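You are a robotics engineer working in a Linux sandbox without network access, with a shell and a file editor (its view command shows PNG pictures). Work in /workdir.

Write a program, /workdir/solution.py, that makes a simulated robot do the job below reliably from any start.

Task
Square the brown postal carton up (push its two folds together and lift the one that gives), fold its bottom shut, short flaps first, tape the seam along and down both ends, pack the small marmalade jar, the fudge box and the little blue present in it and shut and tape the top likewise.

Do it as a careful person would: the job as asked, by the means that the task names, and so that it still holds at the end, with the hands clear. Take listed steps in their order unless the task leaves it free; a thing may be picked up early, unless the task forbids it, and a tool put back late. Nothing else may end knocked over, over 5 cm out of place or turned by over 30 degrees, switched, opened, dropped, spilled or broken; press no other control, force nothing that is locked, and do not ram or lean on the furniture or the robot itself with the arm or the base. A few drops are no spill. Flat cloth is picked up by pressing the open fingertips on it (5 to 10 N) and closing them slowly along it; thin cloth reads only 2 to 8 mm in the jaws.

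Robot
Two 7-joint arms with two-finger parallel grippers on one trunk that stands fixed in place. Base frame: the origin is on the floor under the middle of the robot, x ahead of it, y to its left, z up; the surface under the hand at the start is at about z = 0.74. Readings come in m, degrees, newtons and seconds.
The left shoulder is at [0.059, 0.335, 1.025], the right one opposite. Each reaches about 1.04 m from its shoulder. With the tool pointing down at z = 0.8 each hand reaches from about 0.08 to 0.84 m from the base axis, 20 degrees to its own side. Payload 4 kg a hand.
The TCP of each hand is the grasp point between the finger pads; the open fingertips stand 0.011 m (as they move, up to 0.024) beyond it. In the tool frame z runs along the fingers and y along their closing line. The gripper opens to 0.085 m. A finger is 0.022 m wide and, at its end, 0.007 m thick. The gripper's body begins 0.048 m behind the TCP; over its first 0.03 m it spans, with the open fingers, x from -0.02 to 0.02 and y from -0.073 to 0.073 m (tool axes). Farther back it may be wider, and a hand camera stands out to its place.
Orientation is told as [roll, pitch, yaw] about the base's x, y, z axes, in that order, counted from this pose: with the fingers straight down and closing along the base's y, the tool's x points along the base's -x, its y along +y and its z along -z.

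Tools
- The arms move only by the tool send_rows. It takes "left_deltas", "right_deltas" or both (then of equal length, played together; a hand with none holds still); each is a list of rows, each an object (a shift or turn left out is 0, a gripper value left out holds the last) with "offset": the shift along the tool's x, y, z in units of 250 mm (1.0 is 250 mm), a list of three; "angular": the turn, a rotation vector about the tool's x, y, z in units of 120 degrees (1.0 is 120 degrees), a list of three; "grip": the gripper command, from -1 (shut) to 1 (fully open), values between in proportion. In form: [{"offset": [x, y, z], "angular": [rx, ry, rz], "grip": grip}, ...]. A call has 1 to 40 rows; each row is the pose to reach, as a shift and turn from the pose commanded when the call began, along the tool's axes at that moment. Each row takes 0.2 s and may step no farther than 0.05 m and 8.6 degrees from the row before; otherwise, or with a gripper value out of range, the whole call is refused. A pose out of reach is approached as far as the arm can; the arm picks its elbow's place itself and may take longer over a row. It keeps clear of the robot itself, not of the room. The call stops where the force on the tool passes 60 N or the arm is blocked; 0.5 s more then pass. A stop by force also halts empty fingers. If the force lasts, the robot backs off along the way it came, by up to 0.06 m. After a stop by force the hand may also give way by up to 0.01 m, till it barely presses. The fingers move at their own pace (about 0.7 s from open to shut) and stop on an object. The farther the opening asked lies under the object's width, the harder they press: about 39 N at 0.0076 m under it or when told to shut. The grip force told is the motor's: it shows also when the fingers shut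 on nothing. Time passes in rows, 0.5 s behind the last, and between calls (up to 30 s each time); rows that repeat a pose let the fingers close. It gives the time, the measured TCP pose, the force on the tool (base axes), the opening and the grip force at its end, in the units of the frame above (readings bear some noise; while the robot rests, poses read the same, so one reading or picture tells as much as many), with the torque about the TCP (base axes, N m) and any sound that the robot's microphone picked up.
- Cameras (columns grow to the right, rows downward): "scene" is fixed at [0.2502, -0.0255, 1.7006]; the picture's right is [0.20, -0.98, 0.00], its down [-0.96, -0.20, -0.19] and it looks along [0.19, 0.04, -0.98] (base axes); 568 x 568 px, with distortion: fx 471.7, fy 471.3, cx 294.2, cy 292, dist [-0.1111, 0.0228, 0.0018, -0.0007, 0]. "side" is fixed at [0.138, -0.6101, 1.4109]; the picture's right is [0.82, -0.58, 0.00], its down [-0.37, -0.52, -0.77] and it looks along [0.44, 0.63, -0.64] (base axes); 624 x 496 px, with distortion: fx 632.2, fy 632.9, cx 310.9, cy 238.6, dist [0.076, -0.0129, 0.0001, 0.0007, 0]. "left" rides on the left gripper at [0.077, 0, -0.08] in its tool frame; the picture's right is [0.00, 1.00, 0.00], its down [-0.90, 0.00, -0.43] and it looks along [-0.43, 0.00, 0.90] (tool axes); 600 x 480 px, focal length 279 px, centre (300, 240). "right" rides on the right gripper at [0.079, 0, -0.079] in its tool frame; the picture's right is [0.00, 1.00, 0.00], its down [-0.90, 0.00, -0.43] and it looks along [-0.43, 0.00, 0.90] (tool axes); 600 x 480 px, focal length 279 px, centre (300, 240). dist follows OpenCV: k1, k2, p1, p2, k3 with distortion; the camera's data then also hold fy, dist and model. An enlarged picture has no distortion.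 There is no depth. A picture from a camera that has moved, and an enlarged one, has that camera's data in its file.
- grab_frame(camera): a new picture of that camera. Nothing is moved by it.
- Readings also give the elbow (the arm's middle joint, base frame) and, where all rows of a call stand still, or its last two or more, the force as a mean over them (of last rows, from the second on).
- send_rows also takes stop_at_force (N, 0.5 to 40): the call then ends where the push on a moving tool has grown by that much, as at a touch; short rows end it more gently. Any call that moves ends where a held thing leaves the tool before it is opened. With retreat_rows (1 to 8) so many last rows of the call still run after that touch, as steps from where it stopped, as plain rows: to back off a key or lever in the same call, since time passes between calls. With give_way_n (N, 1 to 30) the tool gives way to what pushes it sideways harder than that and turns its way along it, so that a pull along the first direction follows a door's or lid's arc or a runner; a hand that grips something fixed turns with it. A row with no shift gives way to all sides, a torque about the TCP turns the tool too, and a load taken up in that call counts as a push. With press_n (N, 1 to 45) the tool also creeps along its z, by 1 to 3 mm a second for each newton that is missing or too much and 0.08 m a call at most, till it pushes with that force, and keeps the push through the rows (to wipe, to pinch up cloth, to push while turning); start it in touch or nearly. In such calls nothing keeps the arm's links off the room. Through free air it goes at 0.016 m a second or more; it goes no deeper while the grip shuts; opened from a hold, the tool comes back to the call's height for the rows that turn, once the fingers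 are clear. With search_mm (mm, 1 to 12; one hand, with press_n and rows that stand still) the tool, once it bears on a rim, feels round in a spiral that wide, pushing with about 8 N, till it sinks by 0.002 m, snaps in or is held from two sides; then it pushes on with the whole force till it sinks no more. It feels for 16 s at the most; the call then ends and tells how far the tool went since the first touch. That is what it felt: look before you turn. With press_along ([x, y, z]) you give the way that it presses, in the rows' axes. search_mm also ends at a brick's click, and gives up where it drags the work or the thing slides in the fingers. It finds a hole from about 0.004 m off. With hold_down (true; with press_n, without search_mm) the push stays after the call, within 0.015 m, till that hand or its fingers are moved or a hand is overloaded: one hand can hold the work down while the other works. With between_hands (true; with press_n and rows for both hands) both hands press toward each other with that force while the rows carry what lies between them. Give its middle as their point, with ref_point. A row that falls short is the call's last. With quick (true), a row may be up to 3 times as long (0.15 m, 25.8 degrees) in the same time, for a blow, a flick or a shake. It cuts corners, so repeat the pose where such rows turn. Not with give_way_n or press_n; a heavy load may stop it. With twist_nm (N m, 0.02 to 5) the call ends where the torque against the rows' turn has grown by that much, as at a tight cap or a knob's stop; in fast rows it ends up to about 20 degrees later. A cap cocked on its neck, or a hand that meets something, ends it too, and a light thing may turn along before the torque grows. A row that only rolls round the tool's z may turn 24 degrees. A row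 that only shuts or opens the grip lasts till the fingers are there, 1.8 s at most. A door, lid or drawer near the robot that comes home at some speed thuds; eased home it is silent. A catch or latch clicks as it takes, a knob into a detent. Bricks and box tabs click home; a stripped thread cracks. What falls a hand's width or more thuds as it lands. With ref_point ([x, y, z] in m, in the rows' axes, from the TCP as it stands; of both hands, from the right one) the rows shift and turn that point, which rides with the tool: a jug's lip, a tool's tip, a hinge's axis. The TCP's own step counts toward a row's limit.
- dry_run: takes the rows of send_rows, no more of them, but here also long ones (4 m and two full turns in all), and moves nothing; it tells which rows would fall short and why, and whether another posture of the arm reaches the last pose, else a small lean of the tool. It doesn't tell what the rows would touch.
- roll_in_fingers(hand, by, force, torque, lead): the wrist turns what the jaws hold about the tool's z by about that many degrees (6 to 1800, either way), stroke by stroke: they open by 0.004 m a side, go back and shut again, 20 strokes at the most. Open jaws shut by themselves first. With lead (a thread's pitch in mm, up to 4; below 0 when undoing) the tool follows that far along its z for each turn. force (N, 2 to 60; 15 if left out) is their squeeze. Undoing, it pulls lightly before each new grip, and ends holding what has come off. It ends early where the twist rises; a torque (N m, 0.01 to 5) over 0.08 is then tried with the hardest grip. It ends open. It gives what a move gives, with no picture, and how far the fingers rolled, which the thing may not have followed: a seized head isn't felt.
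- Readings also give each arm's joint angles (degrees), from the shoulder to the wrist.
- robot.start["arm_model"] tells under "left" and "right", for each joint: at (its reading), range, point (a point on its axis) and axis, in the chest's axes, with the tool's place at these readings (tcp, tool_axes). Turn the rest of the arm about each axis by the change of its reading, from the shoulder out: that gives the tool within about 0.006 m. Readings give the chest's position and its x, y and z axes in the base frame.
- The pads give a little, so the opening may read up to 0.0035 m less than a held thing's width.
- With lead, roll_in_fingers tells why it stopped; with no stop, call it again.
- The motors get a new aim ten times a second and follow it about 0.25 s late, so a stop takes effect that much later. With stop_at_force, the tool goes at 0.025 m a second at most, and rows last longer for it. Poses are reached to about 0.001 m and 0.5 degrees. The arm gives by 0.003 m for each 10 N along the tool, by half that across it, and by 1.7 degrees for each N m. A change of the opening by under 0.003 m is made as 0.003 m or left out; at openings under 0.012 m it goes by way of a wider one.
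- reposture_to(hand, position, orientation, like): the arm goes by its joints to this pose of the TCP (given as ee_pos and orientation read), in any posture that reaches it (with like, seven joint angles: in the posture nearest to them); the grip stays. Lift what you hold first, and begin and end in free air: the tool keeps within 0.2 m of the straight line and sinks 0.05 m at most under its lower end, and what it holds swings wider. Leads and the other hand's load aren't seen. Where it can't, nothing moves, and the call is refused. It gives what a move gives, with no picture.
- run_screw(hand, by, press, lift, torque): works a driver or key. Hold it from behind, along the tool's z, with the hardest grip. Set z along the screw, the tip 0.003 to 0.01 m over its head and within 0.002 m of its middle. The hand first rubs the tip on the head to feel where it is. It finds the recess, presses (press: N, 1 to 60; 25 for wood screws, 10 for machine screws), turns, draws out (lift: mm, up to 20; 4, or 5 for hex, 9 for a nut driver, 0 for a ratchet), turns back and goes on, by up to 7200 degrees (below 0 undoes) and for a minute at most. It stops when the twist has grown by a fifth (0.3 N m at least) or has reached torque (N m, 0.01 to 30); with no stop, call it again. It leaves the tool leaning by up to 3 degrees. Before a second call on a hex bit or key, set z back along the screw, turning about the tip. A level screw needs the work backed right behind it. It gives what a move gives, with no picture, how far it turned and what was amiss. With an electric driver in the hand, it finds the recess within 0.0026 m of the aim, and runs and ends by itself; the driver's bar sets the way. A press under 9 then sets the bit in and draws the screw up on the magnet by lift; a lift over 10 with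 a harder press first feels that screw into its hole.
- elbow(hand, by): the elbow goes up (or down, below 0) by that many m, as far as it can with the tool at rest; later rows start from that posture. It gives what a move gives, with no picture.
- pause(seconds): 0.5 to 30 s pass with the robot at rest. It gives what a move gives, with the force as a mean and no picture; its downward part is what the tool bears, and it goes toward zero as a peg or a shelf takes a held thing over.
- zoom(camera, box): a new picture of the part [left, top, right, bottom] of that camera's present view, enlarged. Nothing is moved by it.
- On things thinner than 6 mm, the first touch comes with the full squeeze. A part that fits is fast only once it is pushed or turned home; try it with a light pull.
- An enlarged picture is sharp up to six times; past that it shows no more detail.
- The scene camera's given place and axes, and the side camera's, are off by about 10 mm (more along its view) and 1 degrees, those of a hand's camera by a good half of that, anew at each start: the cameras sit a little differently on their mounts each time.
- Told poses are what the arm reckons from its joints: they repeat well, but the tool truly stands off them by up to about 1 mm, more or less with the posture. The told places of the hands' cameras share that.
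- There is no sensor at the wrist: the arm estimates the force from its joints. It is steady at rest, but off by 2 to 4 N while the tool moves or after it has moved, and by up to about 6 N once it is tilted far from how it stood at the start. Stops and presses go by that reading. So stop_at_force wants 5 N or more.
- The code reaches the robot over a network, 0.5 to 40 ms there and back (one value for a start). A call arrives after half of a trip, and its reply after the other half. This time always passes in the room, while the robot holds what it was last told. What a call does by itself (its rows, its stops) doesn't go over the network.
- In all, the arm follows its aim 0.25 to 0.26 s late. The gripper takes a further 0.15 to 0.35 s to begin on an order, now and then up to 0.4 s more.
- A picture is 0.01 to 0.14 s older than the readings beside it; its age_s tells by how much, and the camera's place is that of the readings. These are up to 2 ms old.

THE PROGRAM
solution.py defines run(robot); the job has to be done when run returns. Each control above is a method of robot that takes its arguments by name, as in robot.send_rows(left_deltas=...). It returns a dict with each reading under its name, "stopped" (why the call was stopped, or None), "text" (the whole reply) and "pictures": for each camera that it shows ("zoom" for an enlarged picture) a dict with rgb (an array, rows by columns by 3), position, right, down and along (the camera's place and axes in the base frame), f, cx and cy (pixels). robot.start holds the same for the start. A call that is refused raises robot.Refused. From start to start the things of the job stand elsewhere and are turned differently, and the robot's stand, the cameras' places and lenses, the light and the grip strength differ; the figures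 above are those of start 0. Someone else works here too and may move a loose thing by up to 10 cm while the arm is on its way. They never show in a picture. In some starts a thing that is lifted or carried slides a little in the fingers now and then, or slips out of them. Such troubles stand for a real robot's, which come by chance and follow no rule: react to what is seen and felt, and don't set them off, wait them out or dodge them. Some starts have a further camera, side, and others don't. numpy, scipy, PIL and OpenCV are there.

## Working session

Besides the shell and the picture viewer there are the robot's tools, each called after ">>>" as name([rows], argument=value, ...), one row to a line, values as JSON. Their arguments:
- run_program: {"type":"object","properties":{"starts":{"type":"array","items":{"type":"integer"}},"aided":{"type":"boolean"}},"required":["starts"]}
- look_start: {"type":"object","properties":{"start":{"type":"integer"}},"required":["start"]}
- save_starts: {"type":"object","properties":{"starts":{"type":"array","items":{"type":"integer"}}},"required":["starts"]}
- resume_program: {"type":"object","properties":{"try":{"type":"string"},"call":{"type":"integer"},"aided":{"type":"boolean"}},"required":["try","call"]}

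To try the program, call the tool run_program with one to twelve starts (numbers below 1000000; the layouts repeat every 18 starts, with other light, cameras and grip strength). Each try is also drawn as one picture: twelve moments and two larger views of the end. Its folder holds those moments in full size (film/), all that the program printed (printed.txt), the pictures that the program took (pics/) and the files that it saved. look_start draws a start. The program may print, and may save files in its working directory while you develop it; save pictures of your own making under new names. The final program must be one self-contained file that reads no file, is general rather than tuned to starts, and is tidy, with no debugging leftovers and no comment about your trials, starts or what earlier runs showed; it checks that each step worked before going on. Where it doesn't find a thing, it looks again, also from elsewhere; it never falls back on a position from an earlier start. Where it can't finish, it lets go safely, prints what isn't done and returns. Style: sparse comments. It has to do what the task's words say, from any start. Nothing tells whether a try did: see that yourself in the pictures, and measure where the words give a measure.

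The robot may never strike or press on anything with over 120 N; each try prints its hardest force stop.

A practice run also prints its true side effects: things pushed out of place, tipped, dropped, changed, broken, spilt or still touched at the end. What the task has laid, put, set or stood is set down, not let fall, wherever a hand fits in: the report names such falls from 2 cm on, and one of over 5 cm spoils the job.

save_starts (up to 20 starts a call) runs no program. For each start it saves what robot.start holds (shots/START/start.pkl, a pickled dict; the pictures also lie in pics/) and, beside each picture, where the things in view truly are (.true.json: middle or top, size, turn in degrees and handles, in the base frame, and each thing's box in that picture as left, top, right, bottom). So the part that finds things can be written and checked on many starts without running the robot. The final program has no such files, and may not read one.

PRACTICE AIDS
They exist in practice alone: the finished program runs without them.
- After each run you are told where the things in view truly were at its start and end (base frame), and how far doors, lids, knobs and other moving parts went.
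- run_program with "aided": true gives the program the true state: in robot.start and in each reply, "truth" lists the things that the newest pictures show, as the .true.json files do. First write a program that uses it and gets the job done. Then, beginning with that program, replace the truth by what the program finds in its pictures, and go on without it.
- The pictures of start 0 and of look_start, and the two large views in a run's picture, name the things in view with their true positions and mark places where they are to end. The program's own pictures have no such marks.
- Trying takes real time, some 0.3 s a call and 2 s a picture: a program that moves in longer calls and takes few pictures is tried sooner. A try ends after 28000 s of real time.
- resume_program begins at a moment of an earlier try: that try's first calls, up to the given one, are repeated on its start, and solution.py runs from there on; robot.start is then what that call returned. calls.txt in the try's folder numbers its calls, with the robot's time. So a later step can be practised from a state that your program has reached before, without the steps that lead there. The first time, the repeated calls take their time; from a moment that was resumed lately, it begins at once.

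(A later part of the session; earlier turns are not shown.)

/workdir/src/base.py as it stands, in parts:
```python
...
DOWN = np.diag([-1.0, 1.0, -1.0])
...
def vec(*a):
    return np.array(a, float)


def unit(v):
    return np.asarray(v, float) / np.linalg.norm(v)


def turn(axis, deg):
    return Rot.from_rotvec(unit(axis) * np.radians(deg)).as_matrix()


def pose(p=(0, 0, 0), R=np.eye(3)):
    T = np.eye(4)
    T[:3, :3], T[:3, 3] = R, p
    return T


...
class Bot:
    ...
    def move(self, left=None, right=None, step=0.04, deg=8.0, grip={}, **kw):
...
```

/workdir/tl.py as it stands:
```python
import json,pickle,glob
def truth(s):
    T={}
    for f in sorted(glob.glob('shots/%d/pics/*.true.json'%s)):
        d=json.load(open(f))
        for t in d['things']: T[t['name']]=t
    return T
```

>>> run_program(starts=[11], aided=true)

```text
start 11: the program ran to its end; ended at 6 s after 9 calls; force stops 0; side effects: none; picture: runs/003_start11/film.png
truly, at the start (base frame, m): brown postal carton middle [0.4, -0.115, 0.742], turned -90.0 degrees; small marmalade jar middle [0.466, 0.098, 0.772], turned -97.0 degrees; brown postal carton inside top [0.35, -0.115, 0.818], turned -90.0 degrees; fudge box middle [0.387, 0.108, 0.76], turned -94.0 degrees; little blue present middle [0.308, 0.118, 0.762], turned -99.0 degrees; brown postal carton back top flap middle [0.494, -0.265, 0.751], turned to 0.0 degrees (shut 90.0, open 0.0); brown postal carton right top flap middle [0.49, -0.295, 0.744], turned to -0.0 degrees (shut 90.0, open 0.0); brown postal carton back wall middle [0.4, -0.265, 0.751], turned to 178.0 degrees (shut 90.0, open 0.0); brown postal carton right wall middle [0.4, -0.295, 0.744], turned to 2.0 degrees (shut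 90.0, open 0.0); red present tray middle [0.387, 0.108, 0.746], turned -97.0 degrees; brown postal carton front top flap middle [0.494, -0.115, 0.742], turned to 0.0 degrees (shut 90.0, open 0.0); brown postal carton left top flap middle [0.49, -0.085, 0.748], turned to 0.0 degrees (shut 90.0, open 0.0); brown postal carton back bottom flap middle [0.306, -0.265, 0.751], turned to 0.0 degrees (shut 90.0, open 0.0); brown postal carton left wall middle [0.4, -0.085, 0.748], turned to 2.0 degrees (shut 90.0, open 0.0); brown postal carton right bottom flap middle [0.31, -0.295, 0.744], turned to -0.0 degrees (shut 90.0, open 0.0); carton leaflet middle [0.76, -0.17, 0.873], turned -90.0 degrees
truly, at the end (base frame, m): brown postal carton middle [0.4, -0.115, 0.742], turned -90.0 degrees; small marmalade jar middle [0.466, 0.098, 0.772], turned -97.0 degrees; brown postal carton inside top [0.35, -0.115, 0.818], turned -90.0 degrees; fudge box middle [0.387, 0.108, 0.76], turned -94.0 degrees; little blue present middle [0.308, 0.118, 0.762], turned -99.0 degrees; red tape gun middle [0.42, -0.51, 0.769], turned 0.0 degrees; brown postal carton right top flap middle [0.49, -0.295, 0.744], turned to -0.0 degrees (shut 90.0, open 0.0); brown postal carton right wall middle [0.4, -0.295, 0.744], turned to 2.0 degrees (shut 90.0, open 0.0); brown postal carton back top flap middle [0.494, -0.265, 0.751], turned to 0.0 degrees (shut 90.0, open 0.0); brown postal carton back wall middle [0.4, -0.265, 0.751], turned to 178.0 degrees (shut 90.0, open 0.0); brown postal carton right bottom flap middle [0.31, -0.295, 0.744], turned to -0.0 degrees (shut 90.0, open 0.0); brown postal carton back bottom flap middle [0.306, -0.265, 0.751], turned to 0.0 degrees (shut 90.0, open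 0.0); brown postal carton front top flap middle [0.494, -0.115, 0.742], turned to 0.0 degrees (shut 90.0, open 0.0); carton leaflet middle [0.76, -0.17, 0.873], turned -90.0 degrees; brown postal carton left top flap middle [0.49, -0.085, 0.748], turned to 0.0 degrees (shut 90.0, open 0.0); brown postal carton left wall middle [0.4, -0.085, 0.748], turned to 2.0 degrees (shut 90.0, open 0.0)
truly, parts that move: brown postal carton back top flap turns from 90 (shut) to 0 (open) degrees: 0 at the start, 0 to 0 on the way, 0 at the end; brown postal carton right top flap turns from 90 (shut) to 0 (open) degrees: -0 at the start, -0 to -0 on the way, -0 at the end; brown postal carton back wall turns from 90 (shut) to 0 (open) degrees: 178 at the start, 178 to 178 on the way, 178 at the end; brown postal carton right wall turns from 90 (shut) to 0 (open) degrees: 2 at the start, 2 to 2 on the way, 2 at the end; brown postal carton front top flap turns from 90 (shut) to 0 (open) degrees: 0 at the start, 0 to 0 on the way, 0 at the end; brown postal carton left top flap turns from 90 (shut) to 0 (open) degrees: 0 at the start, 0 to 0 on the way, 0 at the end; brown postal carton back bottom flap turns from 90 (shut) to 0 (open) degrees: 0 at the start, 0 to 0 on the way, 0 at the end; brown postal carton left wall turns from 90 (shut) to 0 (open) degrees: 2 at the start, 2 to 2 on the way, 2 at the end
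tilt': 0, 'foot_top_z': [0.744, 0.776]}, {'name': 'little blue present', 'centre': [0.308, 0.118, 0.762], 'size': [0.085, 0.052, 0.036], 'yaw': -99.0, 'tilt': 0, 'foot_top_z': [0.744, 0.78]}, {'name': 'red tape gun', 'centre': [0.42, -0.51, 0.769], 'size': [0.307, 0.125, 0.058], 'yaw': 0.0, 'tilt': 0, 'foot_top_z': [0.74, 0.798], 'handles': [[0.326, -0.527, 0.769]]}, {'name': 'brown postal carton right top flap', 'centre': [0.49, -0.295, 0.744], 'handles': [[0.52, -0.295, 0.744]], 'moves': 'turns', 'axis': [0.0, -1.0, 0.03], 'pivot': [0.452, -0.295, 0.744], 'now': -0.0, 'shut_open': [90.0, 0.0]}, {'name': 'brown postal carton right wall', 'centre': [0.4, -0.295, 0.744], 'moves': 'turns', 'axis': [-1.0, 0.0, 0.0], 'pivot': [0.4, -0.22, 0.743], 'now': 2.0, 'shut_open': [90.0, 0.0]}, {'name': 'brown postal carton back top flap', 'centre': [0.494, -0.265, 0.751], 'handles': [[0.524, -0.265, 0.751]], 'moves': 'turns', 'axis': [0.0, 1.0, 0.0], 'pivot': [0.456, -0.265, 0.751], 'now': 0.0, 'shut_open': [90.0, 0.0]}, {'name': 'brown postal carton back wall', 'centre': [0.4, -0.265, 0.751], 'moves': 'turns', 'axis': [-1.0, 0.0, 0.0], 'pivot': [0.4, -0.37, 0.749], 'now': 178.0, 'shut_open': [90.0, 0.0]}, {'name': 'brown postal carton right bottom flap', 'centre': [0.31, -0.295, 0.744], 'handles': [[0.28, -0.271, 0.744]], 'moves': 'turns', 'axis': [0.0, 1.0, -0.03], 'pivot': [0.348, -0.295, 0.744], 'now': -0.0, 'shut_open': [90.0, 0.0]}, {'name': 'brown postal carton back bottom flap', 'centre': [0.306, -0.265, 0.751], 'handles': [[0.277, -0.299, 0.751]], 'moves': 'turns', 'axis': [0.0, -1.0, 0.0], 'pivot': [0.344, -0.265, 0.751], 'now': 0.0, 'shut_open': [90.0, 0.0]}, {'name': 'brown postal carton front top flap', 'centre': [0.494, -0.115, 0.742], 'handles': [[0.524, -0.115, 0.742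]], 'moves': 'turns', 'axis': [0.0, -1.0, 0.0], 'pivot': [0.456, -0.115, 0.742], 'now': 0.0, 'shut_open': [90.0, 0.0]}, {'name': 'carton leaflet', 'centre': [0.76, -0.17, 0.873], 'size': [0.42, 0.193, 0.265], 'yaw': -90.0, 'tilt': 0, 'foot_top_z': [0.74, 1.005]}, {'name': 'brown postal carton left top flap', 'centre': [0.49, -0.085, 0.748], 'handles': [[0.52, -0.085, 0.748]], 'moves': 'turns', 'axis': [0.0, 1.0, -0.03], 'pivot': [0.452, -0.085, 0.748], 'now': 0.0, 'shut_open': [90.0, 0.0]}, {'name': 'brown postal carton left wall', 'centre': [0.4, -0.085, 0.748], 'moves': 'turns', 'axis': [-1.0, 0.0, 0.0], 'pivot': [0.4, -0.16, 0.749], 'now': 2.0, 'shut_open': [90.0, 0.0]}], 'pictures': {}}
```

```bash
cd /workdir; ls -R runs/003_start11; cat runs/003_start11/calls.txt | cut -c1-200; grep -v "^{'name" runs/003_start11/printed.txt | cut -c1-1200
```

```text
runs/003_start11:
calls.txt
film
film.png
pics
printed.txt
solution.py

runs/003_start11/film:
00_0s.png
01_0s.png
02_0s.png
03_6s.png
04_6s.png
05_6s.png
06_6s.png
07_6s.png
08_6s.png
09_6s.png
10_6s.png
11_6s.png

runs/003_start11/pics:
000_left.json
000_left.png
000_right.json
000_right.png
000_scene.json
000_scene.png
000_side.json
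000_side.png
002_right.json
002_right.png
003_zoom.json
003_zoom.png
004_zoom.json
004_zoom.png
006_right.json
006_right.png
009_right.json
009_right.png
1 2.8 s send_rows
2 2.8 s grab_frame
3 2.8 s zoom
4 2.8 s zoom
5 4.3 s send_rows
6 4.3 s grab_frame
7 6.3 s send_rows
8 6.3 s grab_frame
9 6.3 s dry_run
/workdir/runs/003_start11 ['.link', 'solution.py', 'printed.txt', 'pics'] ['Refused', '__class__', '__copy__', '__deepcopy__', '__delattr__', '__dict__', '__dir__', '__doc__', '__eq__', '__firstlineno__', '__format__', '__ge__', '__getattr__', '__getattribute__', '__getstate__', '__gt__', '__hash__', '__init__', '__init_subclass__', '__le__', '__lt__', '__module__', '__ne__', '__new__', '__reduce__', '__reduce_ex__', '__repr__', '__setattr__', '__sizeof__', '__static_attributes__', '__str__', '__subclasshook__', '__weakref__', '_answer', '_n', 'start']
clock: 2.8
left_ee_pos: [0.4006, 0.4503, 1.0998]
left_orientation: [-0.1, -0.1, 0.1]
left_wrist_force: [1.2, 0.6, 1.8]
left_torque: [-0.23, 0.04, 0.18]
left_opening: 0.0852
left_finger_force: 0.1
left_joint angles: [-75.9, 22.5, -80.7, 88.0, 22.1, 88.2, 175.2]
left_elbow: [0.087, 0.4832, 1.416]
right_ee_pos: [0.4995, -0.5008, 0.9996]
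right_orientation: [0.2, 0.0, -0.1]
right_wrist_force: [-0.5, -1.2, 1.2]
right_torque: [0.28, -0.13, -0.14]
right_opening: 0.0852
right_finger_force: 0.0
right_joint angles: [-58.1, 40.5, -68.3, 82.5, 37.3, 82.0, 169.6]
right_elbow: [0.194, -0.5629, 1.3491]
left joints allow a turn about the tool's z of: [40.0, -360.0]
right joints allow a turn about the tool's z of: [360.0, -30.0]
chest position: [0.0001, 0.0, 1.0246]
chest axes: [[1.0, 0.0, 0.0], [0.0, 1.0, 0.0], [0.0, 0.0, 1.0]] ['stopped', 'text', 'clock', 'left_ee_pos', 'left_orientation', 'left_wrist_force', 'left_torque', 'left_opening', 'left_finger_force', 'left_joint angles', 'left_elbow', 'right_ee_pos', 'right_orientation', 'right_wrist_force', 'right_torque', 'right_opening', 'right_finger_force', 'right_joint angles', 'right_elbow', "left joints allow a turn about the tool's z of", "right joints allow a turn about the tool's z of", 'chest position', 'chest axes', 'truth', 'pictures'] [] 1.5387752056121826
taken 0.624222993850708
1.79 times; it has an f, cx and cy of its own
clock: 4.3
left_ee_pos: [0.4004, 0.4498, 1.0998]
left_orientation: [0.0, 0.0, 0.1]
left_wrist_force: [1.7, 0.5, 1.7]
left_torque: [-0.13, 0.0, 0.1]
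left_opening: 0.0852
left_finger_force: 0.0
left_joint angles: [-75.8, 22.3, -80.6, 88.0, 22.0, 88.2, 175.2]
left_elbow: [0.0869, 0.4818, 1.416]
right_ee_pos: [0.4991, -0.4997, 0.869]
right_orientation: [0.1, 0.0, 0.0]
right_wrist_force: [-0.1, 0.0, 0.8]
right_torque: [0.0, -0.14, 0.0]
right_opening: 0.0852
right_finger_force: 0.0
right_joint angles: [-55.8, 48.5, -60.7, 95.2, 46.1, 64.9, 162.2]
right_elbow: [0.2281, -0.592, 1.3081]
right joints allow a turn about the tool's z of: [360.0, -30.0]
chest position: [0.0001, 0.0, 1.0246]
chest axes: [[1.0, 0.0, 0.0], [0.0, 1.0, 0.0], [0.0, 0.0, 1.0]]
clock: 6.3
left_ee_pos: [0.4004, 0.4499, 1.0998]
left_orientation: [0.0, 0.0, 0.1]
left_wrist_force: [1.6, 0.5, 1.6]
left_mean force: [1.61, 0.45, 1.63]
left_torque: [-0.13, 0.0, 0.09]
left_opening: 0.0852
left_finger_force: 0.1
left_joint angles: [-75.8, 22.3, -80.6, 88.0, 22.0, 88.2, 175.2]
left_elbow: [0.0869, 0.4818, 1.416]
right_ee_pos: [0.4991, -0.4998, 0.8693]
right_orientation: [0.1, 0.0, 0.0]
right_wrist_force: [-0.1, 0.1, 0.9]
right_mean force: [-0.08, 0.06, 0.85]
right_torque: [0.0, -0.14, 0.0]
right_opening: 0.0
right_finger_force: 18.9
right_joint angles: [-55.8, 48.4, -60.7, 95.2, 46.1, 64.9, 162.2]
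right_elbow: [0.2281, -0.592, 1.3081]
right joints allow a turn about the tool's z of: [360.0, -30.0]
chest position: [0.0001, 0.0, 1.0246]
chest axes: [[1.0, 0.0, 0.0], [0.0, 1.0, 0.0], [0.0, 0.0, 1.0]]
{'stopped': None, 'text': 'right hand would fall short: row 1 (row 1: joint 7 at its end (1 is at the shoulder); short by 0.519 m and 0.0 degrees; no clear posture reaches the last pose from here)', 'right hand would fall short': 'row 1 (row 1: joint 7 at its end (1 is at the shoulder); short by 0.519 m and 0.0 degrees; no clear posture reaches the last pose from here)', 'truth': [{'name': 'brown postal carton', 'centre': [0.4, -0.115, 0.742], 'size': [0.21, 0.111, 0.004], 'yaw': -90.0, 'tilt': 0, 'foot_top_z': [0.74, 0.743]}, {'name': 'small marmalade jar', 'centre': [0.466, 0.098, 0.772], 'size': [0.052, 0.052, 0.057], 'yaw': -97.0, 'tilt': 0, 'foot_top_z': [0.744, 0.801]}, {'name': 'brown postal carton inside', 'top': [0.35, -0.115, 0.818], 'size': [0.198, 0.138], 'yaw': -90.0}, {'name': 'fudge box', 'centre': [0.387, 0.108, 0.76], 'size': [0.09, 0.048, 0.032], 'yaw': -94.0, 'tilt': 0, 'foot_top_z': [0.744, 0.776]}, {'name': 'little blue present', 'centre': [0.308, 0.118, 0.762], 'size': [0.085, 0.052, 0.036], 'yaw': -99.0, 'tilt': 0, 'foot_top_z': [0.744, 0.78]}, {'name': 'red tape gun', 'centre': [0.42, -0.51, 0.769], 'size': [0.307, 0.125, 0.058], 'yaw': 0.0, 'tilt': 0, 'foot
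```

View /workdir/runs/003_start11/pics/002_right.png

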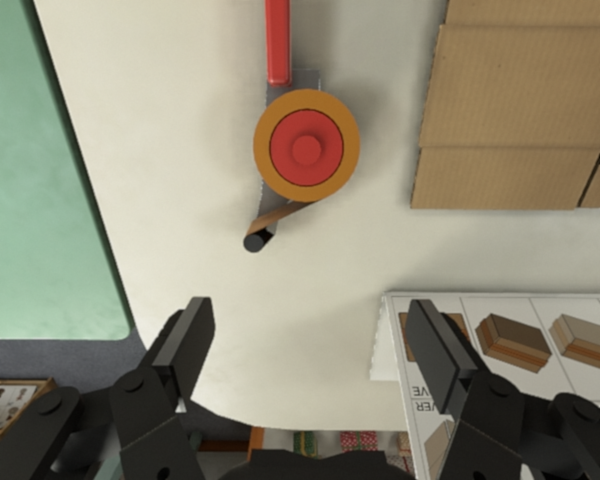

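View /workdir/runs/003_start11/pics/003_zoom.png

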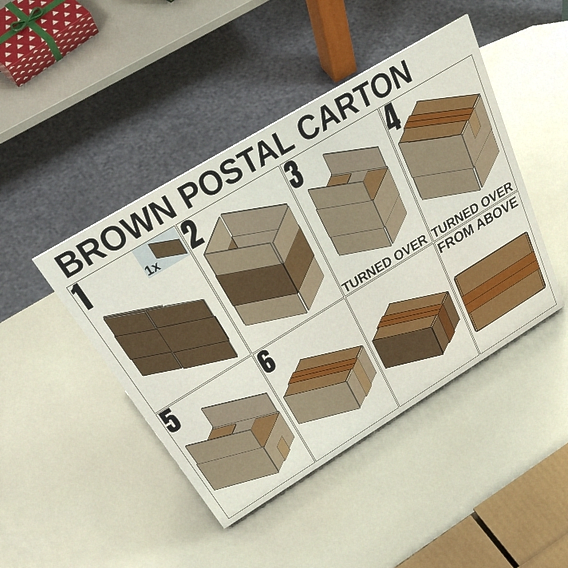

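View /workdir/runs/003_start11/pics/006_right.png

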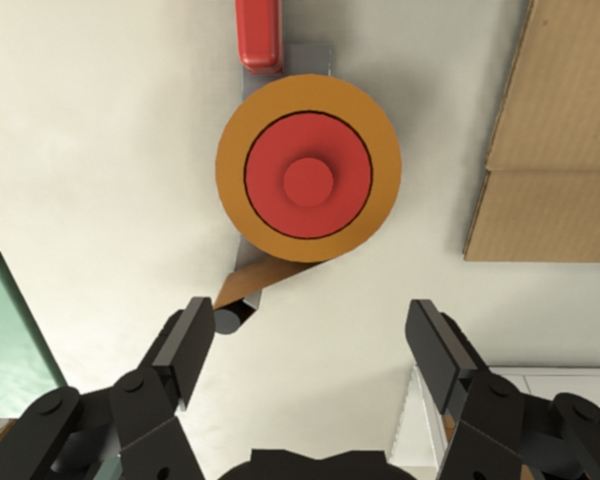

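View /workdir/runs/003_start11/film.png

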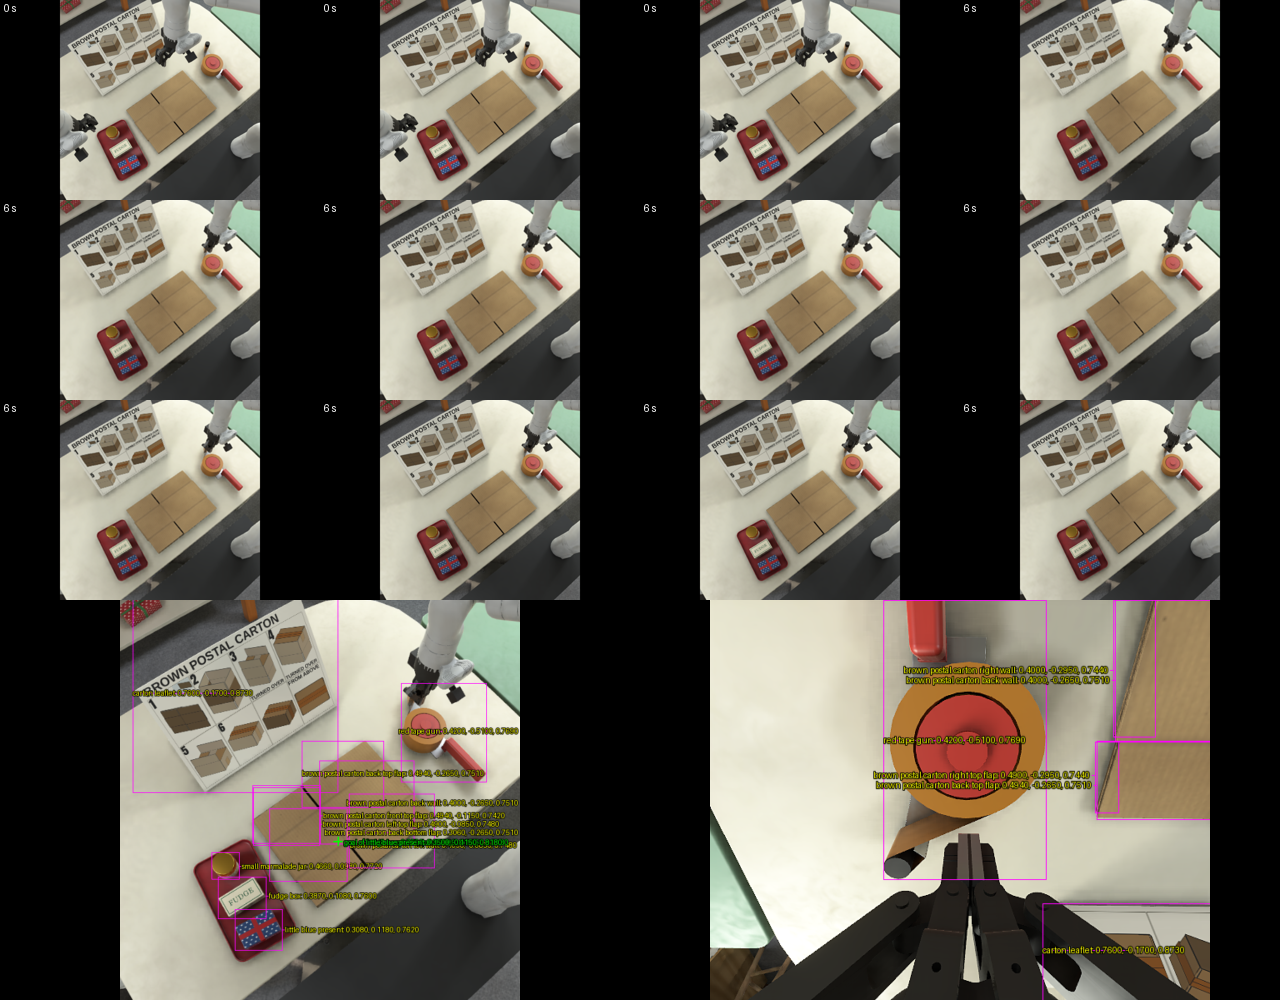

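```bash
cd /workdir; cat > src/dev.py <<'E'

def lookat(cam, target, up=Z):
    """tool pose that puts the hand camera at cam, looking at target; picture 'up' near up"""
    along=unit(np.array(target)-np.array(cam))
    right=unit(np.cross(along,up))
    down=np.cross(along,right)
    C=np.c_[right,down,along]
    Ct=np.c_[vec(0,1,0),vec(-0.903,0,-0.43),vec(-0.43,0,0.903)]
    R=C@Ct.T
    u,_,vt=np.linalg.svd(R); R=u@vt
    return pose(np.array(cam)-R@vec(0.078,0,-0.08),R)

def save(name,r):
    p=next(iter(r['pictures'].values()))
    cv2.imwrite(name+'.png',p['rgb'][...,::-1])
    import pickle
    pickle.dump(dict(p,truth=r.get('truth')),open(name+'.pkl','wb'))
E
cat > src/x1.py <<'E'

def run(robot):
    b=Bot(robot)
    r=b.move(left=pose((0.40,0.45,1.1),DOWN), right=pose((0.50,-0.50,1.0),DOWN))
    save('l1',robot.zoom(camera='scene',box=[200,30,290,120]))
    save('l2',robot.zoom(camera='scene',box=[150,140,250,240]))
    r=b.move(right=lookat((0.545,-0.55,0.93),(0.575,-0.55,0.77),-X))
    save('g0',robot.grab_frame(camera='right'))
    save('g1',robot.zoom(camera='right',box=[200,100,400,260]))
    r=b.move(right=lookat((0.42,-0.52,0.97),(0.45,-0.52,0.77),-X))
    save('g2',robot.zoom(camera='right',box=[50,0,550,400]))
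    r=b.move(right=lookat((0.48,-0.70,0.92),(0.51,-0.53,0.76),-Z)); print(r['text'])
    save('g3',robot.grab_frame(camera='right'))
    save('g4',robot.zoom(camera='right',box=[150,120,350,280]))
    r=b.move(right=lookat((0.5,-0.5,1.0),(0.53,-0.5,0.77),-X))
    r=b.move(right=lookat((0.56,-0.42,0.92),(0.53,-0.55,0.76),-Z)); print(r['text'])
    save('g5',robot.grab_frame(camera='right'))
    save('g6',robot.zoom(camera='right',box=[200,160,400,320]))
    r=b.move(right=lookat((0.5,-0.5,1.0),(0.53,-0.55,0.77),Y))
    r=b.move(right=lookat((0.64,-0.56,0.91),(0.53,-0.55,0.76),-Z)); print(r['text'])
    save('g7',robot.grab_frame(camera='right'))
    save('g8',robot.zoom(camera='right',box=[200,140,400,300]))
E
cat src/base.py src/dev.py src/x1.py > solution.py
cat > mont.py <<'E'
import sys
from PIL import Image, ImageDraw
# mont.py out cols width files...
out,cols,w=sys.argv[1],int(sys.argv[2]),int(sys.argv[3]); fs=sys.argv[4:]
ims=[Image.open(f).convert('RGB') for f in fs]
ims=[i.resize((w,int(i.height*w/i.width)),Image.LANCZOS) for i in ims]
h=max(i.height for i in ims); rows=(len(ims)+cols-1)//cols
W=Image.new('RGB',(cols*w,rows*h))
for k,i in enumerate(ims):
    ImageDraw.Draw(i).text((3,3),'/'.join(fs[k].split('/')[-2:]),fill=(255,255,0))
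    W.paste(i,((k%cols)*w,(k//cols)*h))
W.save(out,quality=88)
E
```

```text
(no output)
```

>>> run_program(starts=[11])

```text
start 11: the program ran to its end; ended at 21 s after 19 calls; force stops 0; side effects: parcel gun is still touched; picture: runs/004_start11/film.png
truly, at the start (base frame, m): brown postal carton middle [0.4, -0.115, 0.742], turned -90.0 degrees; small marmalade jar middle [0.466, 0.098, 0.772], turned -97.0 degrees; brown postal carton inside top [0.35, -0.115, 0.818], turned -90.0 degrees; fudge box middle [0.387, 0.108, 0.76], turned -94.0 degrees; little blue present middle [0.308, 0.118, 0.762], turned -99.0 degrees; brown postal carton back top flap middle [0.494, -0.265, 0.751], turned to 0.0 degrees (shut 90.0, open 0.0); brown postal carton right top flap middle [0.49, -0.295, 0.744], turned to -0.0 degrees (shut 90.0, open 0.0); brown postal carton back wall middle [0.4, -0.265, 0.751], turned to 178.0 degrees (shut 90.0, open 0.0); brown postal carton right wall middle [0.4, -0.295, 0.744], turned to 2.0 degrees (shut 90.0, open 0.0); red present tray middle [0.387, 0.108, 0.746], turned -97.0 degrees; brown postal carton front top flap middle [0.494, -0.115, 0.742], turned to 0.0 degrees (shut 90.0, open 0.0); brown postal carton left top flap middle [0.49, -0.085, 0.748], turned to 0.0 degrees (shut 90.0, open 0.0); brown postal carton back bottom flap middle [0.306, -0.265, 0.751], turned to 0.0 degrees (shut 90.0, open 0.0); brown postal carton left wall middle [0.4, -0.085, 0.748], turned to 2.0 degrees (shut 90.0, open 0.0); brown postal carton right bottom flap middle [0.31, -0.295, 0.744], turned to -0.0 degrees (shut 90.0, open 0.0); carton leaflet middle [0.76, -0.17, 0.873], turned -90.0 degrees
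truly, at the end (base frame, m): brown postal carton middle [0.4, -0.115, 0.742], turned -90.0 degrees; small marmalade jar middle [0.466, 0.098, 0.772], turned -97.0 degrees; brown postal carton inside top [0.35, -0.115, 0.818], turned -90.0 degrees; fudge box middle [0.387, 0.108, 0.76], turned -94.0 degrees; little blue present middle [0.308, 0.118, 0.762], turned -99.0 degrees; red tape gun middle [0.42, -0.51, 0.769], turned 0.0 degrees; brown postal carton right top flap middle [0.49, -0.295, 0.744], turned to -0.0 degrees (shut 90.0, open 0.0); brown postal carton right wall middle [0.4, -0.295, 0.744], turned to 2.0 degrees (shut 90.0, open 0.0); brown postal carton back top flap middle [0.494, -0.265, 0.751], turned to 0.0 degrees (shut 90.0, open 0.0); brown postal carton back wall middle [0.4, -0.265, 0.751], turned to 178.0 degrees (shut 90.0, open 0.0); brown postal carton right bottom flap middle [0.31, -0.295, 0.744], turned to -0.0 degrees (shut 90.0, open 0.0); brown postal carton back bottom flap middle [0.306, -0.265, 0.751], turned to 0.0 degrees (shut 90.0, open 0.0)
truly, parts that move: brown postal carton back top flap turns from 90 (shut) to 0 (open) degrees: 0 at the start, 0 to 0 on the way, 0 at the end; brown postal carton right top flap turns from 90 (shut) to 0 (open) degrees: -0 at the start, -0 to -0 on the way, -0 at the end; brown postal carton back wall turns from 90 (shut) to 0 (open) degrees: 178 at the start, 178 to 178 on the way, 178 at the end; brown postal carton right wall turns from 90 (shut) to 0 (open) degrees: 2 at the start, 2 to 2 on the way, 2 at the end; brown postal carton front top flap turns from 90 (shut) to 0 (open) degrees: 0 at the start, 0 to 0 on the way, 0 at the end; brown postal carton left top flap turns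 from 90 (shut) to 0 (open) degrees: 0 at the start, 0 to 0 on the way, 0 at the end; brown postal carton back bottom flap turns from 90 (shut) to 0 (open) degrees: 0 at the start, 0 to 0 on the way, 0 at the end; brown postal carton left wall turns from 90 (shut) to 0 (open) degrees: 2 at the start, 2 to 2 on the way, 2 at the end
clock: 9.2
left_ee_pos: [0.4002, 0.4499, 1.0998]
left_orientation: [0.0, 0.0, 0.1]
left_wrist_force: [2.1, 2.4, 0.1]
left_torque: [-0.3, 0.12, 0.11]
left_opening: 0.0852
left_finger_force: 0.1
left_joint angles: [-75.9, 22.3, -80.6, 88.0, 22.0, 88.2, 175.2]
left_elbow: [0.087, 0.482, 1.4161]
right_ee_pos: [0.4786, -0.5454, 0.8716]
right_orientation: [6.4, 4.6, 26.3]
right_wrist_force: [0.8, -1.0, -0.6]
right_torque: [0.2, 0.1, -0.07]
right_opening: 0.0852
right_finger_force: 0.0
right_joint angles: [-59.4, 87.3, -112.6, 86.2, 81.4, 117.0, 175.4]
right_elbow: [0.2609, -0.6991, 1.0509]
right hand out of reach, approached as far as the arm can: row 4 (row 4: joint 6, 7 at its end (1 is at the shoulder); short by 0.004 m and 3.0 degrees)
right joints allow a turn about the tool's z of: [360.0, 0.0]
chest position: [0.0001, 0.0, 1.0246]
chest axes: [[1.0, 0.0, 0.0], [0.0, 1.0, 0.0], [0.0, 0.0, 1.0]]
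clock: 15.7
left_ee_pos: [0.4003, 0.4499, 1.0998]
left_orientation: [0.0, 0.0, 0.1]
left_wrist_force: [2.3, 1.9, 0.7]
left_torque: [-0.33, 0.07, 0.01]
left_opening: 0.0852
left_finger_force: 0.0
left_joint angles: [-75.8, 22.3, -80.6, 88.0, 22.0, 88.2, 175.2]
left_elbow: [0.087, 0.482, 1.4161]
right_ee_pos: [0.5427, -0.5368, 0.8187]
right_orientation: [-7.0, -33.9, -139.6]
right_wrist_force: [-2.5, -0.4, -0.3]
right_torque: [0.2, -0.25, 0.09]
right_opening: 0.0852
right_finger_force: 0.0
right_joint angles: [-12.7, 62.3, -3.8, 55.8, 23.8, 90.7, 42.4]
right_elbow: [0.422, -0.417, 1.2209]
right joints allow a turn about the tool's z of: [260.0, -150.0]
chest position: [0.0001, 0.0, 1.0246]
chest axes: [[1.0, 0.0, 0.0], [0.0, 1.0, 0.0], [0.0, 0.0, 1.0]]
clock: 20.5
left_ee_pos: [0.4001, 0.4501, 1.0998]
left_orientation: [0.0, -0.1, 0.1]
left_wrist_force: [3.5, 0.6, 0.2]
left_torque: [-0.34, 0.46, 0.0]
left_opening: 0.0852
left_finger_force: 0.2
left_joint angles: [-75.9, 22.3, -80.6, 88.0, 22.0, 88.2, 175.2]
left_elbow: [0.087, 0.482, 1.4161]
right_ee_pos: [0.5234, -0.5739, 0.8164]
right_orientation: [19.2, -18.8, 130.3]
right_wrist_force: [-0.6, 0.3, 7.5]
right_torque: [0.36, -0.37, -0.06]
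right_opening: 0.0856
right_finger_force: 1.1
right_joint angles: [-18.6, 61.1, 10.4, 54.8, 1.0, 89.3, -21.1]
right_elbow: [0.408, -0.453, 1.2271]
right joints allow a turn about the tool's z of: [180.0, -220.0]
chest position: [0.0, 0.0001, 1.0246]
chest axes: [[1.0, 0.0, 0.0001], [0.0, 1.0, -0.0001], [-0.0001, 0.0001, 1.0]]
```

```bash
cd /workdir; R=runs/004_start11; python3 mont.py v/a.jpg 3 600 $R/g[0-8].png; python3 mont.py v/b.jpg 2 500 $R/l?.png
```

```text
(no output)
```

View /workdir/v/a.jpg

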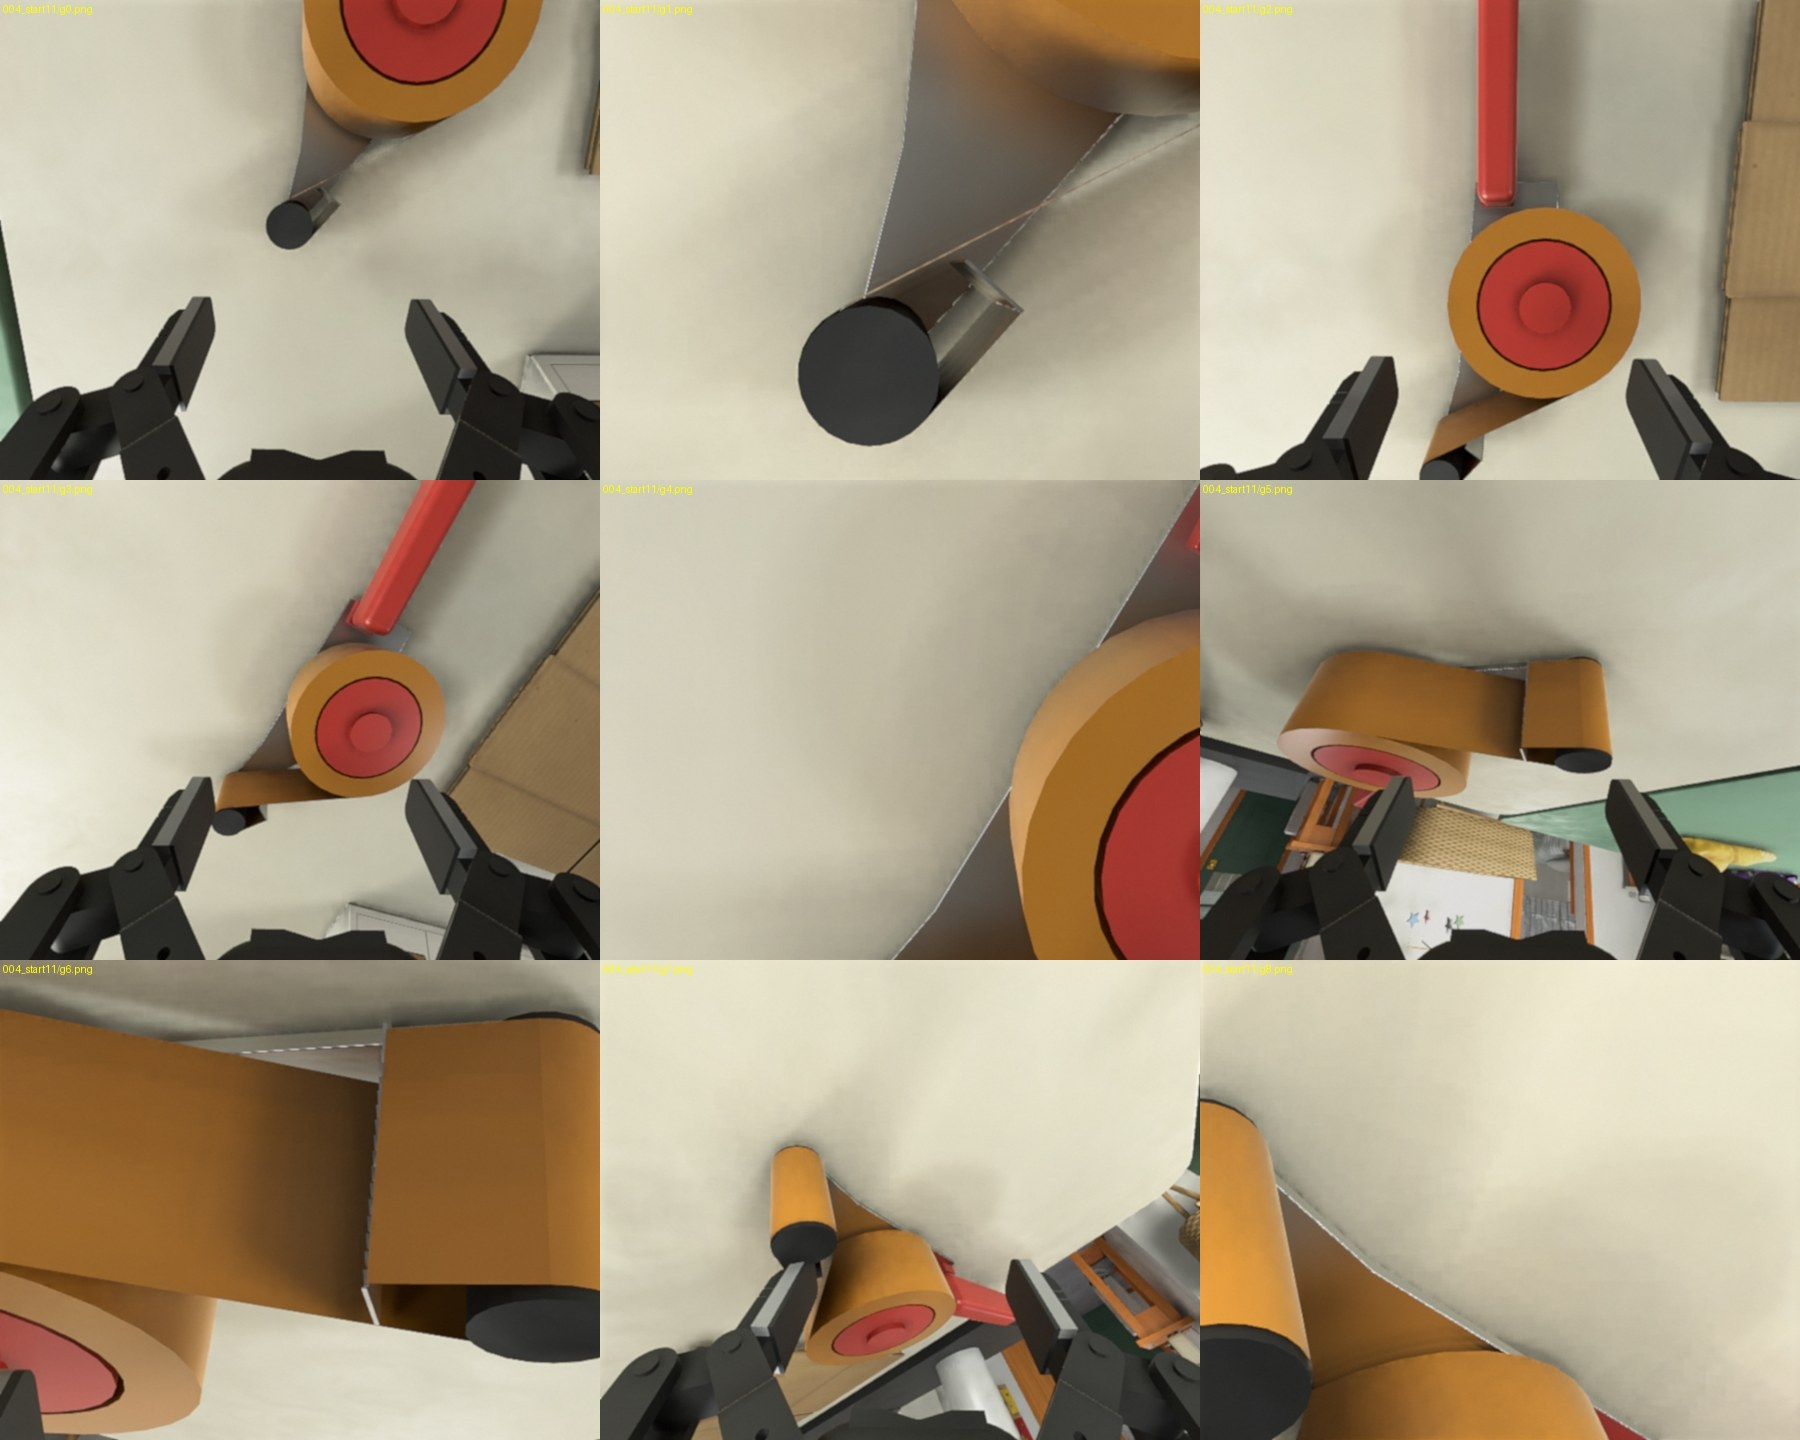

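View /workdir/v/b.jpg

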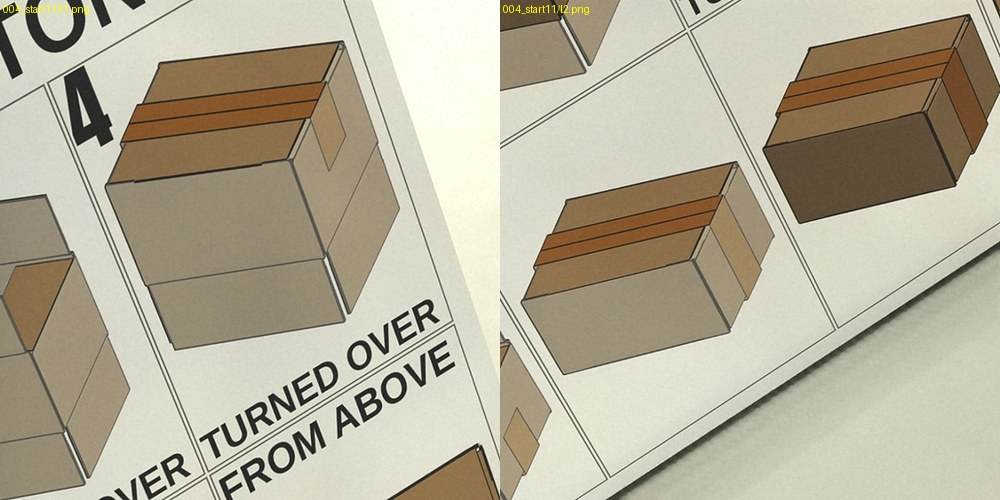

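```bash
cd /workdir; python3 -c "
from tl import *
import numpy as np,pickle
for s in range(18):
    T=truth(s); st=pickle.load(open('shots/%d/start.pkl'%s,'rb'))
    c=T['brown postal carton']; a=np.radians(c['yaw']); mid=np.array(c['centre'][:2])+0.075*np.array([np.cos(a),np.sin(a)])
    L=T.get('carton leaflet'); o='%2d '%s
    if L:
        a=np.radians(L['yaw']+90); R=np.array([[np.cos(a),np.sin(a)],[-np.sin(a),np.cos(a)]]); f=lambda p:np.round(R@(np.array(p[:2])-L['centre'][:2]),3)
        o+='leaf %s %s | carton %s %d tray %s %d'%(L['centre'][:2],L['yaw'],f(mid),c['yaw']-L['yaw'],f(T['red present tray']['centre']),T['red present tray']['yaw']-L['yaw'])
        if 'red tape gun' in T: o+=' gun %s %d'%(f(T['red tape gun']['centre']),T['red tape gun']['yaw']-L['yaw']-90)
    print(o, np.round(st['pictures']['scene']['position'],2), 'side' in st['pictures'])
"
cat >> src/dev.py <<'E'

_LOG=open('log.txt','w')
def log(*a):
    _LOG.write(' '.join(str(np.round(x,4).tolist()) if isinstance(x,(np.ndarray,float)) else str(x) for x in a)+'\n'); _LOG.flush()
def tr(r):
    return {t['name'].replace('brown postal carton','c').strip():t for t in r.get('truth',[])}
def state(b,tag=''):
    r=b.last; T=tr(r)
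    s='%s t=%.1f'%(tag,r['clock'])
    if 'c' in T: s+=' C%s y%s t%s'%(T['c']['centre'],T['c'].get('yaw'),T['c'].get('tilt'))
    s+=' '+' '.join('%s=%d'%(''.join(w[0] for w in n.split()[1:]),t['now']) for n,t in sorted(T.items()) if 'now' in t)
    s+=' FL%s FR%s'%(r['left_wrist_force'],r['right_wrist_force'])
    for k in r:
        if 'reach' in k or 'sound' in k or 'heard' in k: s+=' !%s:%s'%(k,r[k])
    if r['stopped']: s+=' STOP '+r['stopped']
    log(s)
def tool(z,x):
    z=unit(z); x=unit(x-z*(x@z)); return np.c_[x,np.cross(z,x),z]
def reach(w): return 0.011+np.sqrt(0.0575**2-(w/2-0.0057)**2)-0.044
def tip(p,R,w=0,off=(0,0,0)): return pose(np.array(p)-R@(vec(0,0,reach(w))+off),R)
def snap(b,name,cams=('side',)):
    for c in cams: save(name+'_'+c,b.robot.grab_frame(camera=c))
E
cat > src/x1.py <<'E'

def run(robot):
    b=Bot(robot)
    w=0.05
    b.move(left=[pose((0.4,0.15,1.0),turn(Z,a)@DOWN) for a in (90,180,270)], right=[pose((0.4,-0.4,1.0),turn(Z,-a)@DOWN) for a in (90,180,270)],grip={'left':w,'right':w})
    log(b.last['text'])
    RL=tool(turn(X,-10)@-Z,Y); RR=tool(turn(X,5)@-Z,-Y)
    L=lambda y,z,R=RL: tip((0.4,y,z),R,w,(-0.011,0,0))
    Rr=lambda y,z,R=RR: tip((0.4,y,z),R,w,(-0.011,0,0))
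    b.move(left=[L(0.0,0.8),L(0.0,0.76)],right=[Rr(-0.38,0.8),Rr(-0.38,0.76)]); state(b)
    b.move(left=L(0.0,0.7435),right=Rr(-0.38,0.743),step=0.005); state(b)
    log(b.last['text'])
    snap(b,'a0',('side','left','right'))
    b.move(left=L(-0.009,0.7435),right=Rr(-0.371,0.743),step=0.003); state(b)
    for a in (4,6,8,10,13,16,20,25,30,40,50,60,70,80):
        r=np.radians(a)
        b.move(right=Rr(-0.22-0.149*np.cos(r),0.738+0.149*np.sin(r),tool(turn(X,5+a/6)@-Z,-Y)),step=0.004); state(b,a)
        if a in(10,30,60,80): snap(b,'a%d'%a,('side','right'))
    b.move(right=Rr(-0.38,0.89),step=0.01); state(b)
    for i in range(3):
        b.last=robot.pause(seconds=3); state(b)
    snap(b,'b')
E
cat src/base.py src/dev.py src/x1.py > solution.py
```

```text
 0  [ 0.25 -0.03  1.7 ] True
 1  [0.25 0.02 1.72] True
 2 leaf [0.72, -0.241] -72.0 | carton [-0.274  0.053] 3 tray [-0.183  0.431] -95 [ 0.6  -0.1   1.75] True
 3 leaf [0.729, -0.222] -102.0 | carton [-0.348 -0.11 ] -2 tray [-0.39   0.251] 224 gun [-0.239 -0.489] 27 [ 0.06 -0.04  1.68] True
 4 leaf [0.778, -0.097] -90.0 | carton [-0.309 -0.09 ] 8 tray [-0.258  0.273] 242 gun [-0.341 -0.487] 0 [ 0.24 -0.1   1.74] True
 5 leaf [0.86, -0.27] -90.0 | carton [-0.34   0.005] 2 tray [-0.342  0.411] 201 gun [-0.34 -0.34] 0 [0.21 0.09 1.72] True
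 6  [ 0.27 -0.02  1.77] True
 7  [ 0.09 -0.16  1.74] True
 8  [ 0.09 -0.13  2.15] True
 9  [ 0.29 -0.11  1.76] True
10  [ 0.22 -0.09  1.74] True
11 leaf [0.76, -0.17] -90.0 | carton [-0.36 -0.02] 0 tray [-0.373  0.278] -7 [0.17 0.05 1.7 ] True
12  [ 0.09 -0.07  1.72] True
13 leaf [0.775, -0.181] -91.0 | carton [-0.446 -0.125] -4 tray [-0.365  0.243] 137 gun [-0.337 -0.384] 2 [ 0.24 -0.12  1.73] True
14  [-0.07 -0.09  2.01] True
15 leaf [0.777, -0.072] -101.0 | carton [-0.358 -0.134] 49 tray [-0.452  0.233] 72 gun [-0.251 -0.449] 29 [0.3  0.15 1.74] True
16 leaf [0.81, -0.12] -90.0 | carton [-0.346 -0.067] -4 tray [-0.253  0.421] 248 [0.26 0.11 1.79] True
17  [ 0.35 -0.01  1.72] True
```

>>> run_program(starts=[11], aided=true)

```text
start 11: the program ran to its end; ended at 46 s after 35 calls; force stops 0; side effects: none; picture: runs/005_start11/film.png
truly, at the start (base frame, m): brown postal carton middle [0.4, -0.115, 0.742], turned -90.0 degrees; small marmalade jar middle [0.466, 0.098, 0.772], turned -97.0 degrees; brown postal carton inside top [0.35, -0.115, 0.818], turned -90.0 degrees; fudge box middle [0.387, 0.108, 0.76], turned -94.0 degrees; little blue present middle [0.308, 0.118, 0.762], turned -99.0 degrees; brown postal carton back top flap middle [0.494, -0.265, 0.751], turned to 0.0 degrees (shut 90.0, open 0.0); brown postal carton right top flap middle [0.49, -0.295, 0.744], turned to -0.0 degrees (shut 90.0, open 0.0); brown postal carton back wall middle [0.4, -0.265, 0.751], turned to 178.0 degrees (shut 90.0, open 0.0); brown postal carton right wall middle [0.4, -0.295, 0.744], turned to 2.0 degrees (shut 90.0, open 0.0); red present tray middle [0.387, 0.108, 0.746], turned -97.0 degrees; brown postal carton front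 top flap middle [0.494, -0.115, 0.742], turned to 0.0 degrees (shut 90.0, open 0.0); brown postal carton left top flap middle [0.49, -0.085, 0.748], turned to 0.0 degrees (shut 90.0, open 0.0); brown postal carton back bottom flap middle [0.306, -0.265, 0.751], turned to 0.0 degrees (shut 90.0, open 0.0); brown postal carton left wall middle [0.4, -0.085, 0.748], turned to 2.0 degrees (shut 90.0, open 0.0); brown postal carton right bottom flap middle [0.31, -0.295, 0.744], turned to -0.0 degrees (shut 90.0, open 0.0); carton leaflet middle [0.76, -0.17, 0.873], turned -90.0 degrees
truly, at the end (base frame, m): brown postal carton middle [0.4, -0.114, 0.742], turned -90.0 degrees; small marmalade jar middle [0.466, 0.098, 0.772], turned -97.0 degrees; brown postal carton inside top [0.35, -0.114, 0.818], turned -90.0 degrees; fudge box middle [0.387, 0.108, 0.76], turned -94.0 degrees; little blue present middle [0.308, 0.118, 0.762], turned -99.0 degrees; brown postal carton left wall middle [0.4, -0.084, 0.748], turned to 2.0 degrees (shut 90.0, open 0.0); red present tray middle [0.387, 0.108, 0.746], turned -97.0 degrees; brown postal carton left top flap middle [0.49, -0.084, 0.748], turned to 0.0 degrees (shut 90.0, open 0.0); brown postal carton left bottom flap middle [0.31, -0.083, 0.748], turned to 0.0 degrees (shut 90.0, open 0.0); brown postal carton front top flap middle [0.494, -0.114, 0.742], turned to 0.0 degrees (shut 90.0, open 0.0); brown postal carton front bottom flap middle [0.306, -0.114, 0.742], turned to 0.0 degrees (shut 90.0, open 0.0); red tape gun middle [0.42, -0.51, 0.769], turned 0.0 degrees; brown postal carton right wall middle [0.4, -0.294, 0.744], turned to 2.0 degrees (shut 90.0, open 0.0); brown postal carton back wall middle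 [0.4, -0.264, 0.751], turned to 178.0 degrees (shut 90.0, open 0.0); brown postal carton right top flap middle [0.49, -0.294, 0.744], turned to -0.0 degrees (shut 90.0, open 0.0); brown postal carton right bottom flap middle [0.31, -0.294, 0.744], turned to -0.0 degrees (shut 90.0, open 0.0)
truly, parts that move: brown postal carton back top flap turns from 90 (shut) to 0 (open) degrees: 0 at the start, 0 to 0 on the way, 0 at the end; brown postal carton right top flap turns from 90 (shut) to 0 (open) degrees: -0 at the start, -0 to -0 on the way, -0 at the end; brown postal carton back wall turns from 90 (shut) to 0 (open) degrees: 178 at the start, 178 to 178 on the way, 178 at the end; brown postal carton right wall turns from 90 (shut) to 0 (open) degrees: 2 at the start, 2 to 2 on the way, 2 at the end; brown postal carton front top flap turns from 90 (shut) to 0 (open) degrees: 0 at the start, 0 to 0 on the way, 0 at the end; brown postal carton left top flap turns from 90 (shut) to 0 (open) degrees: 0 at the start, 0 to 0 on the way, 0 at the end; brown postal carton back bottom flap turns from 90 (shut) to 0 (open) degrees: 0 at the start, 0 to 0 on the way, 0 at the end; brown postal carton left wall turns from 90 (shut) to 0 (open) degrees: 2 at the start, 2 to 2 on the way, 2 at the end
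```

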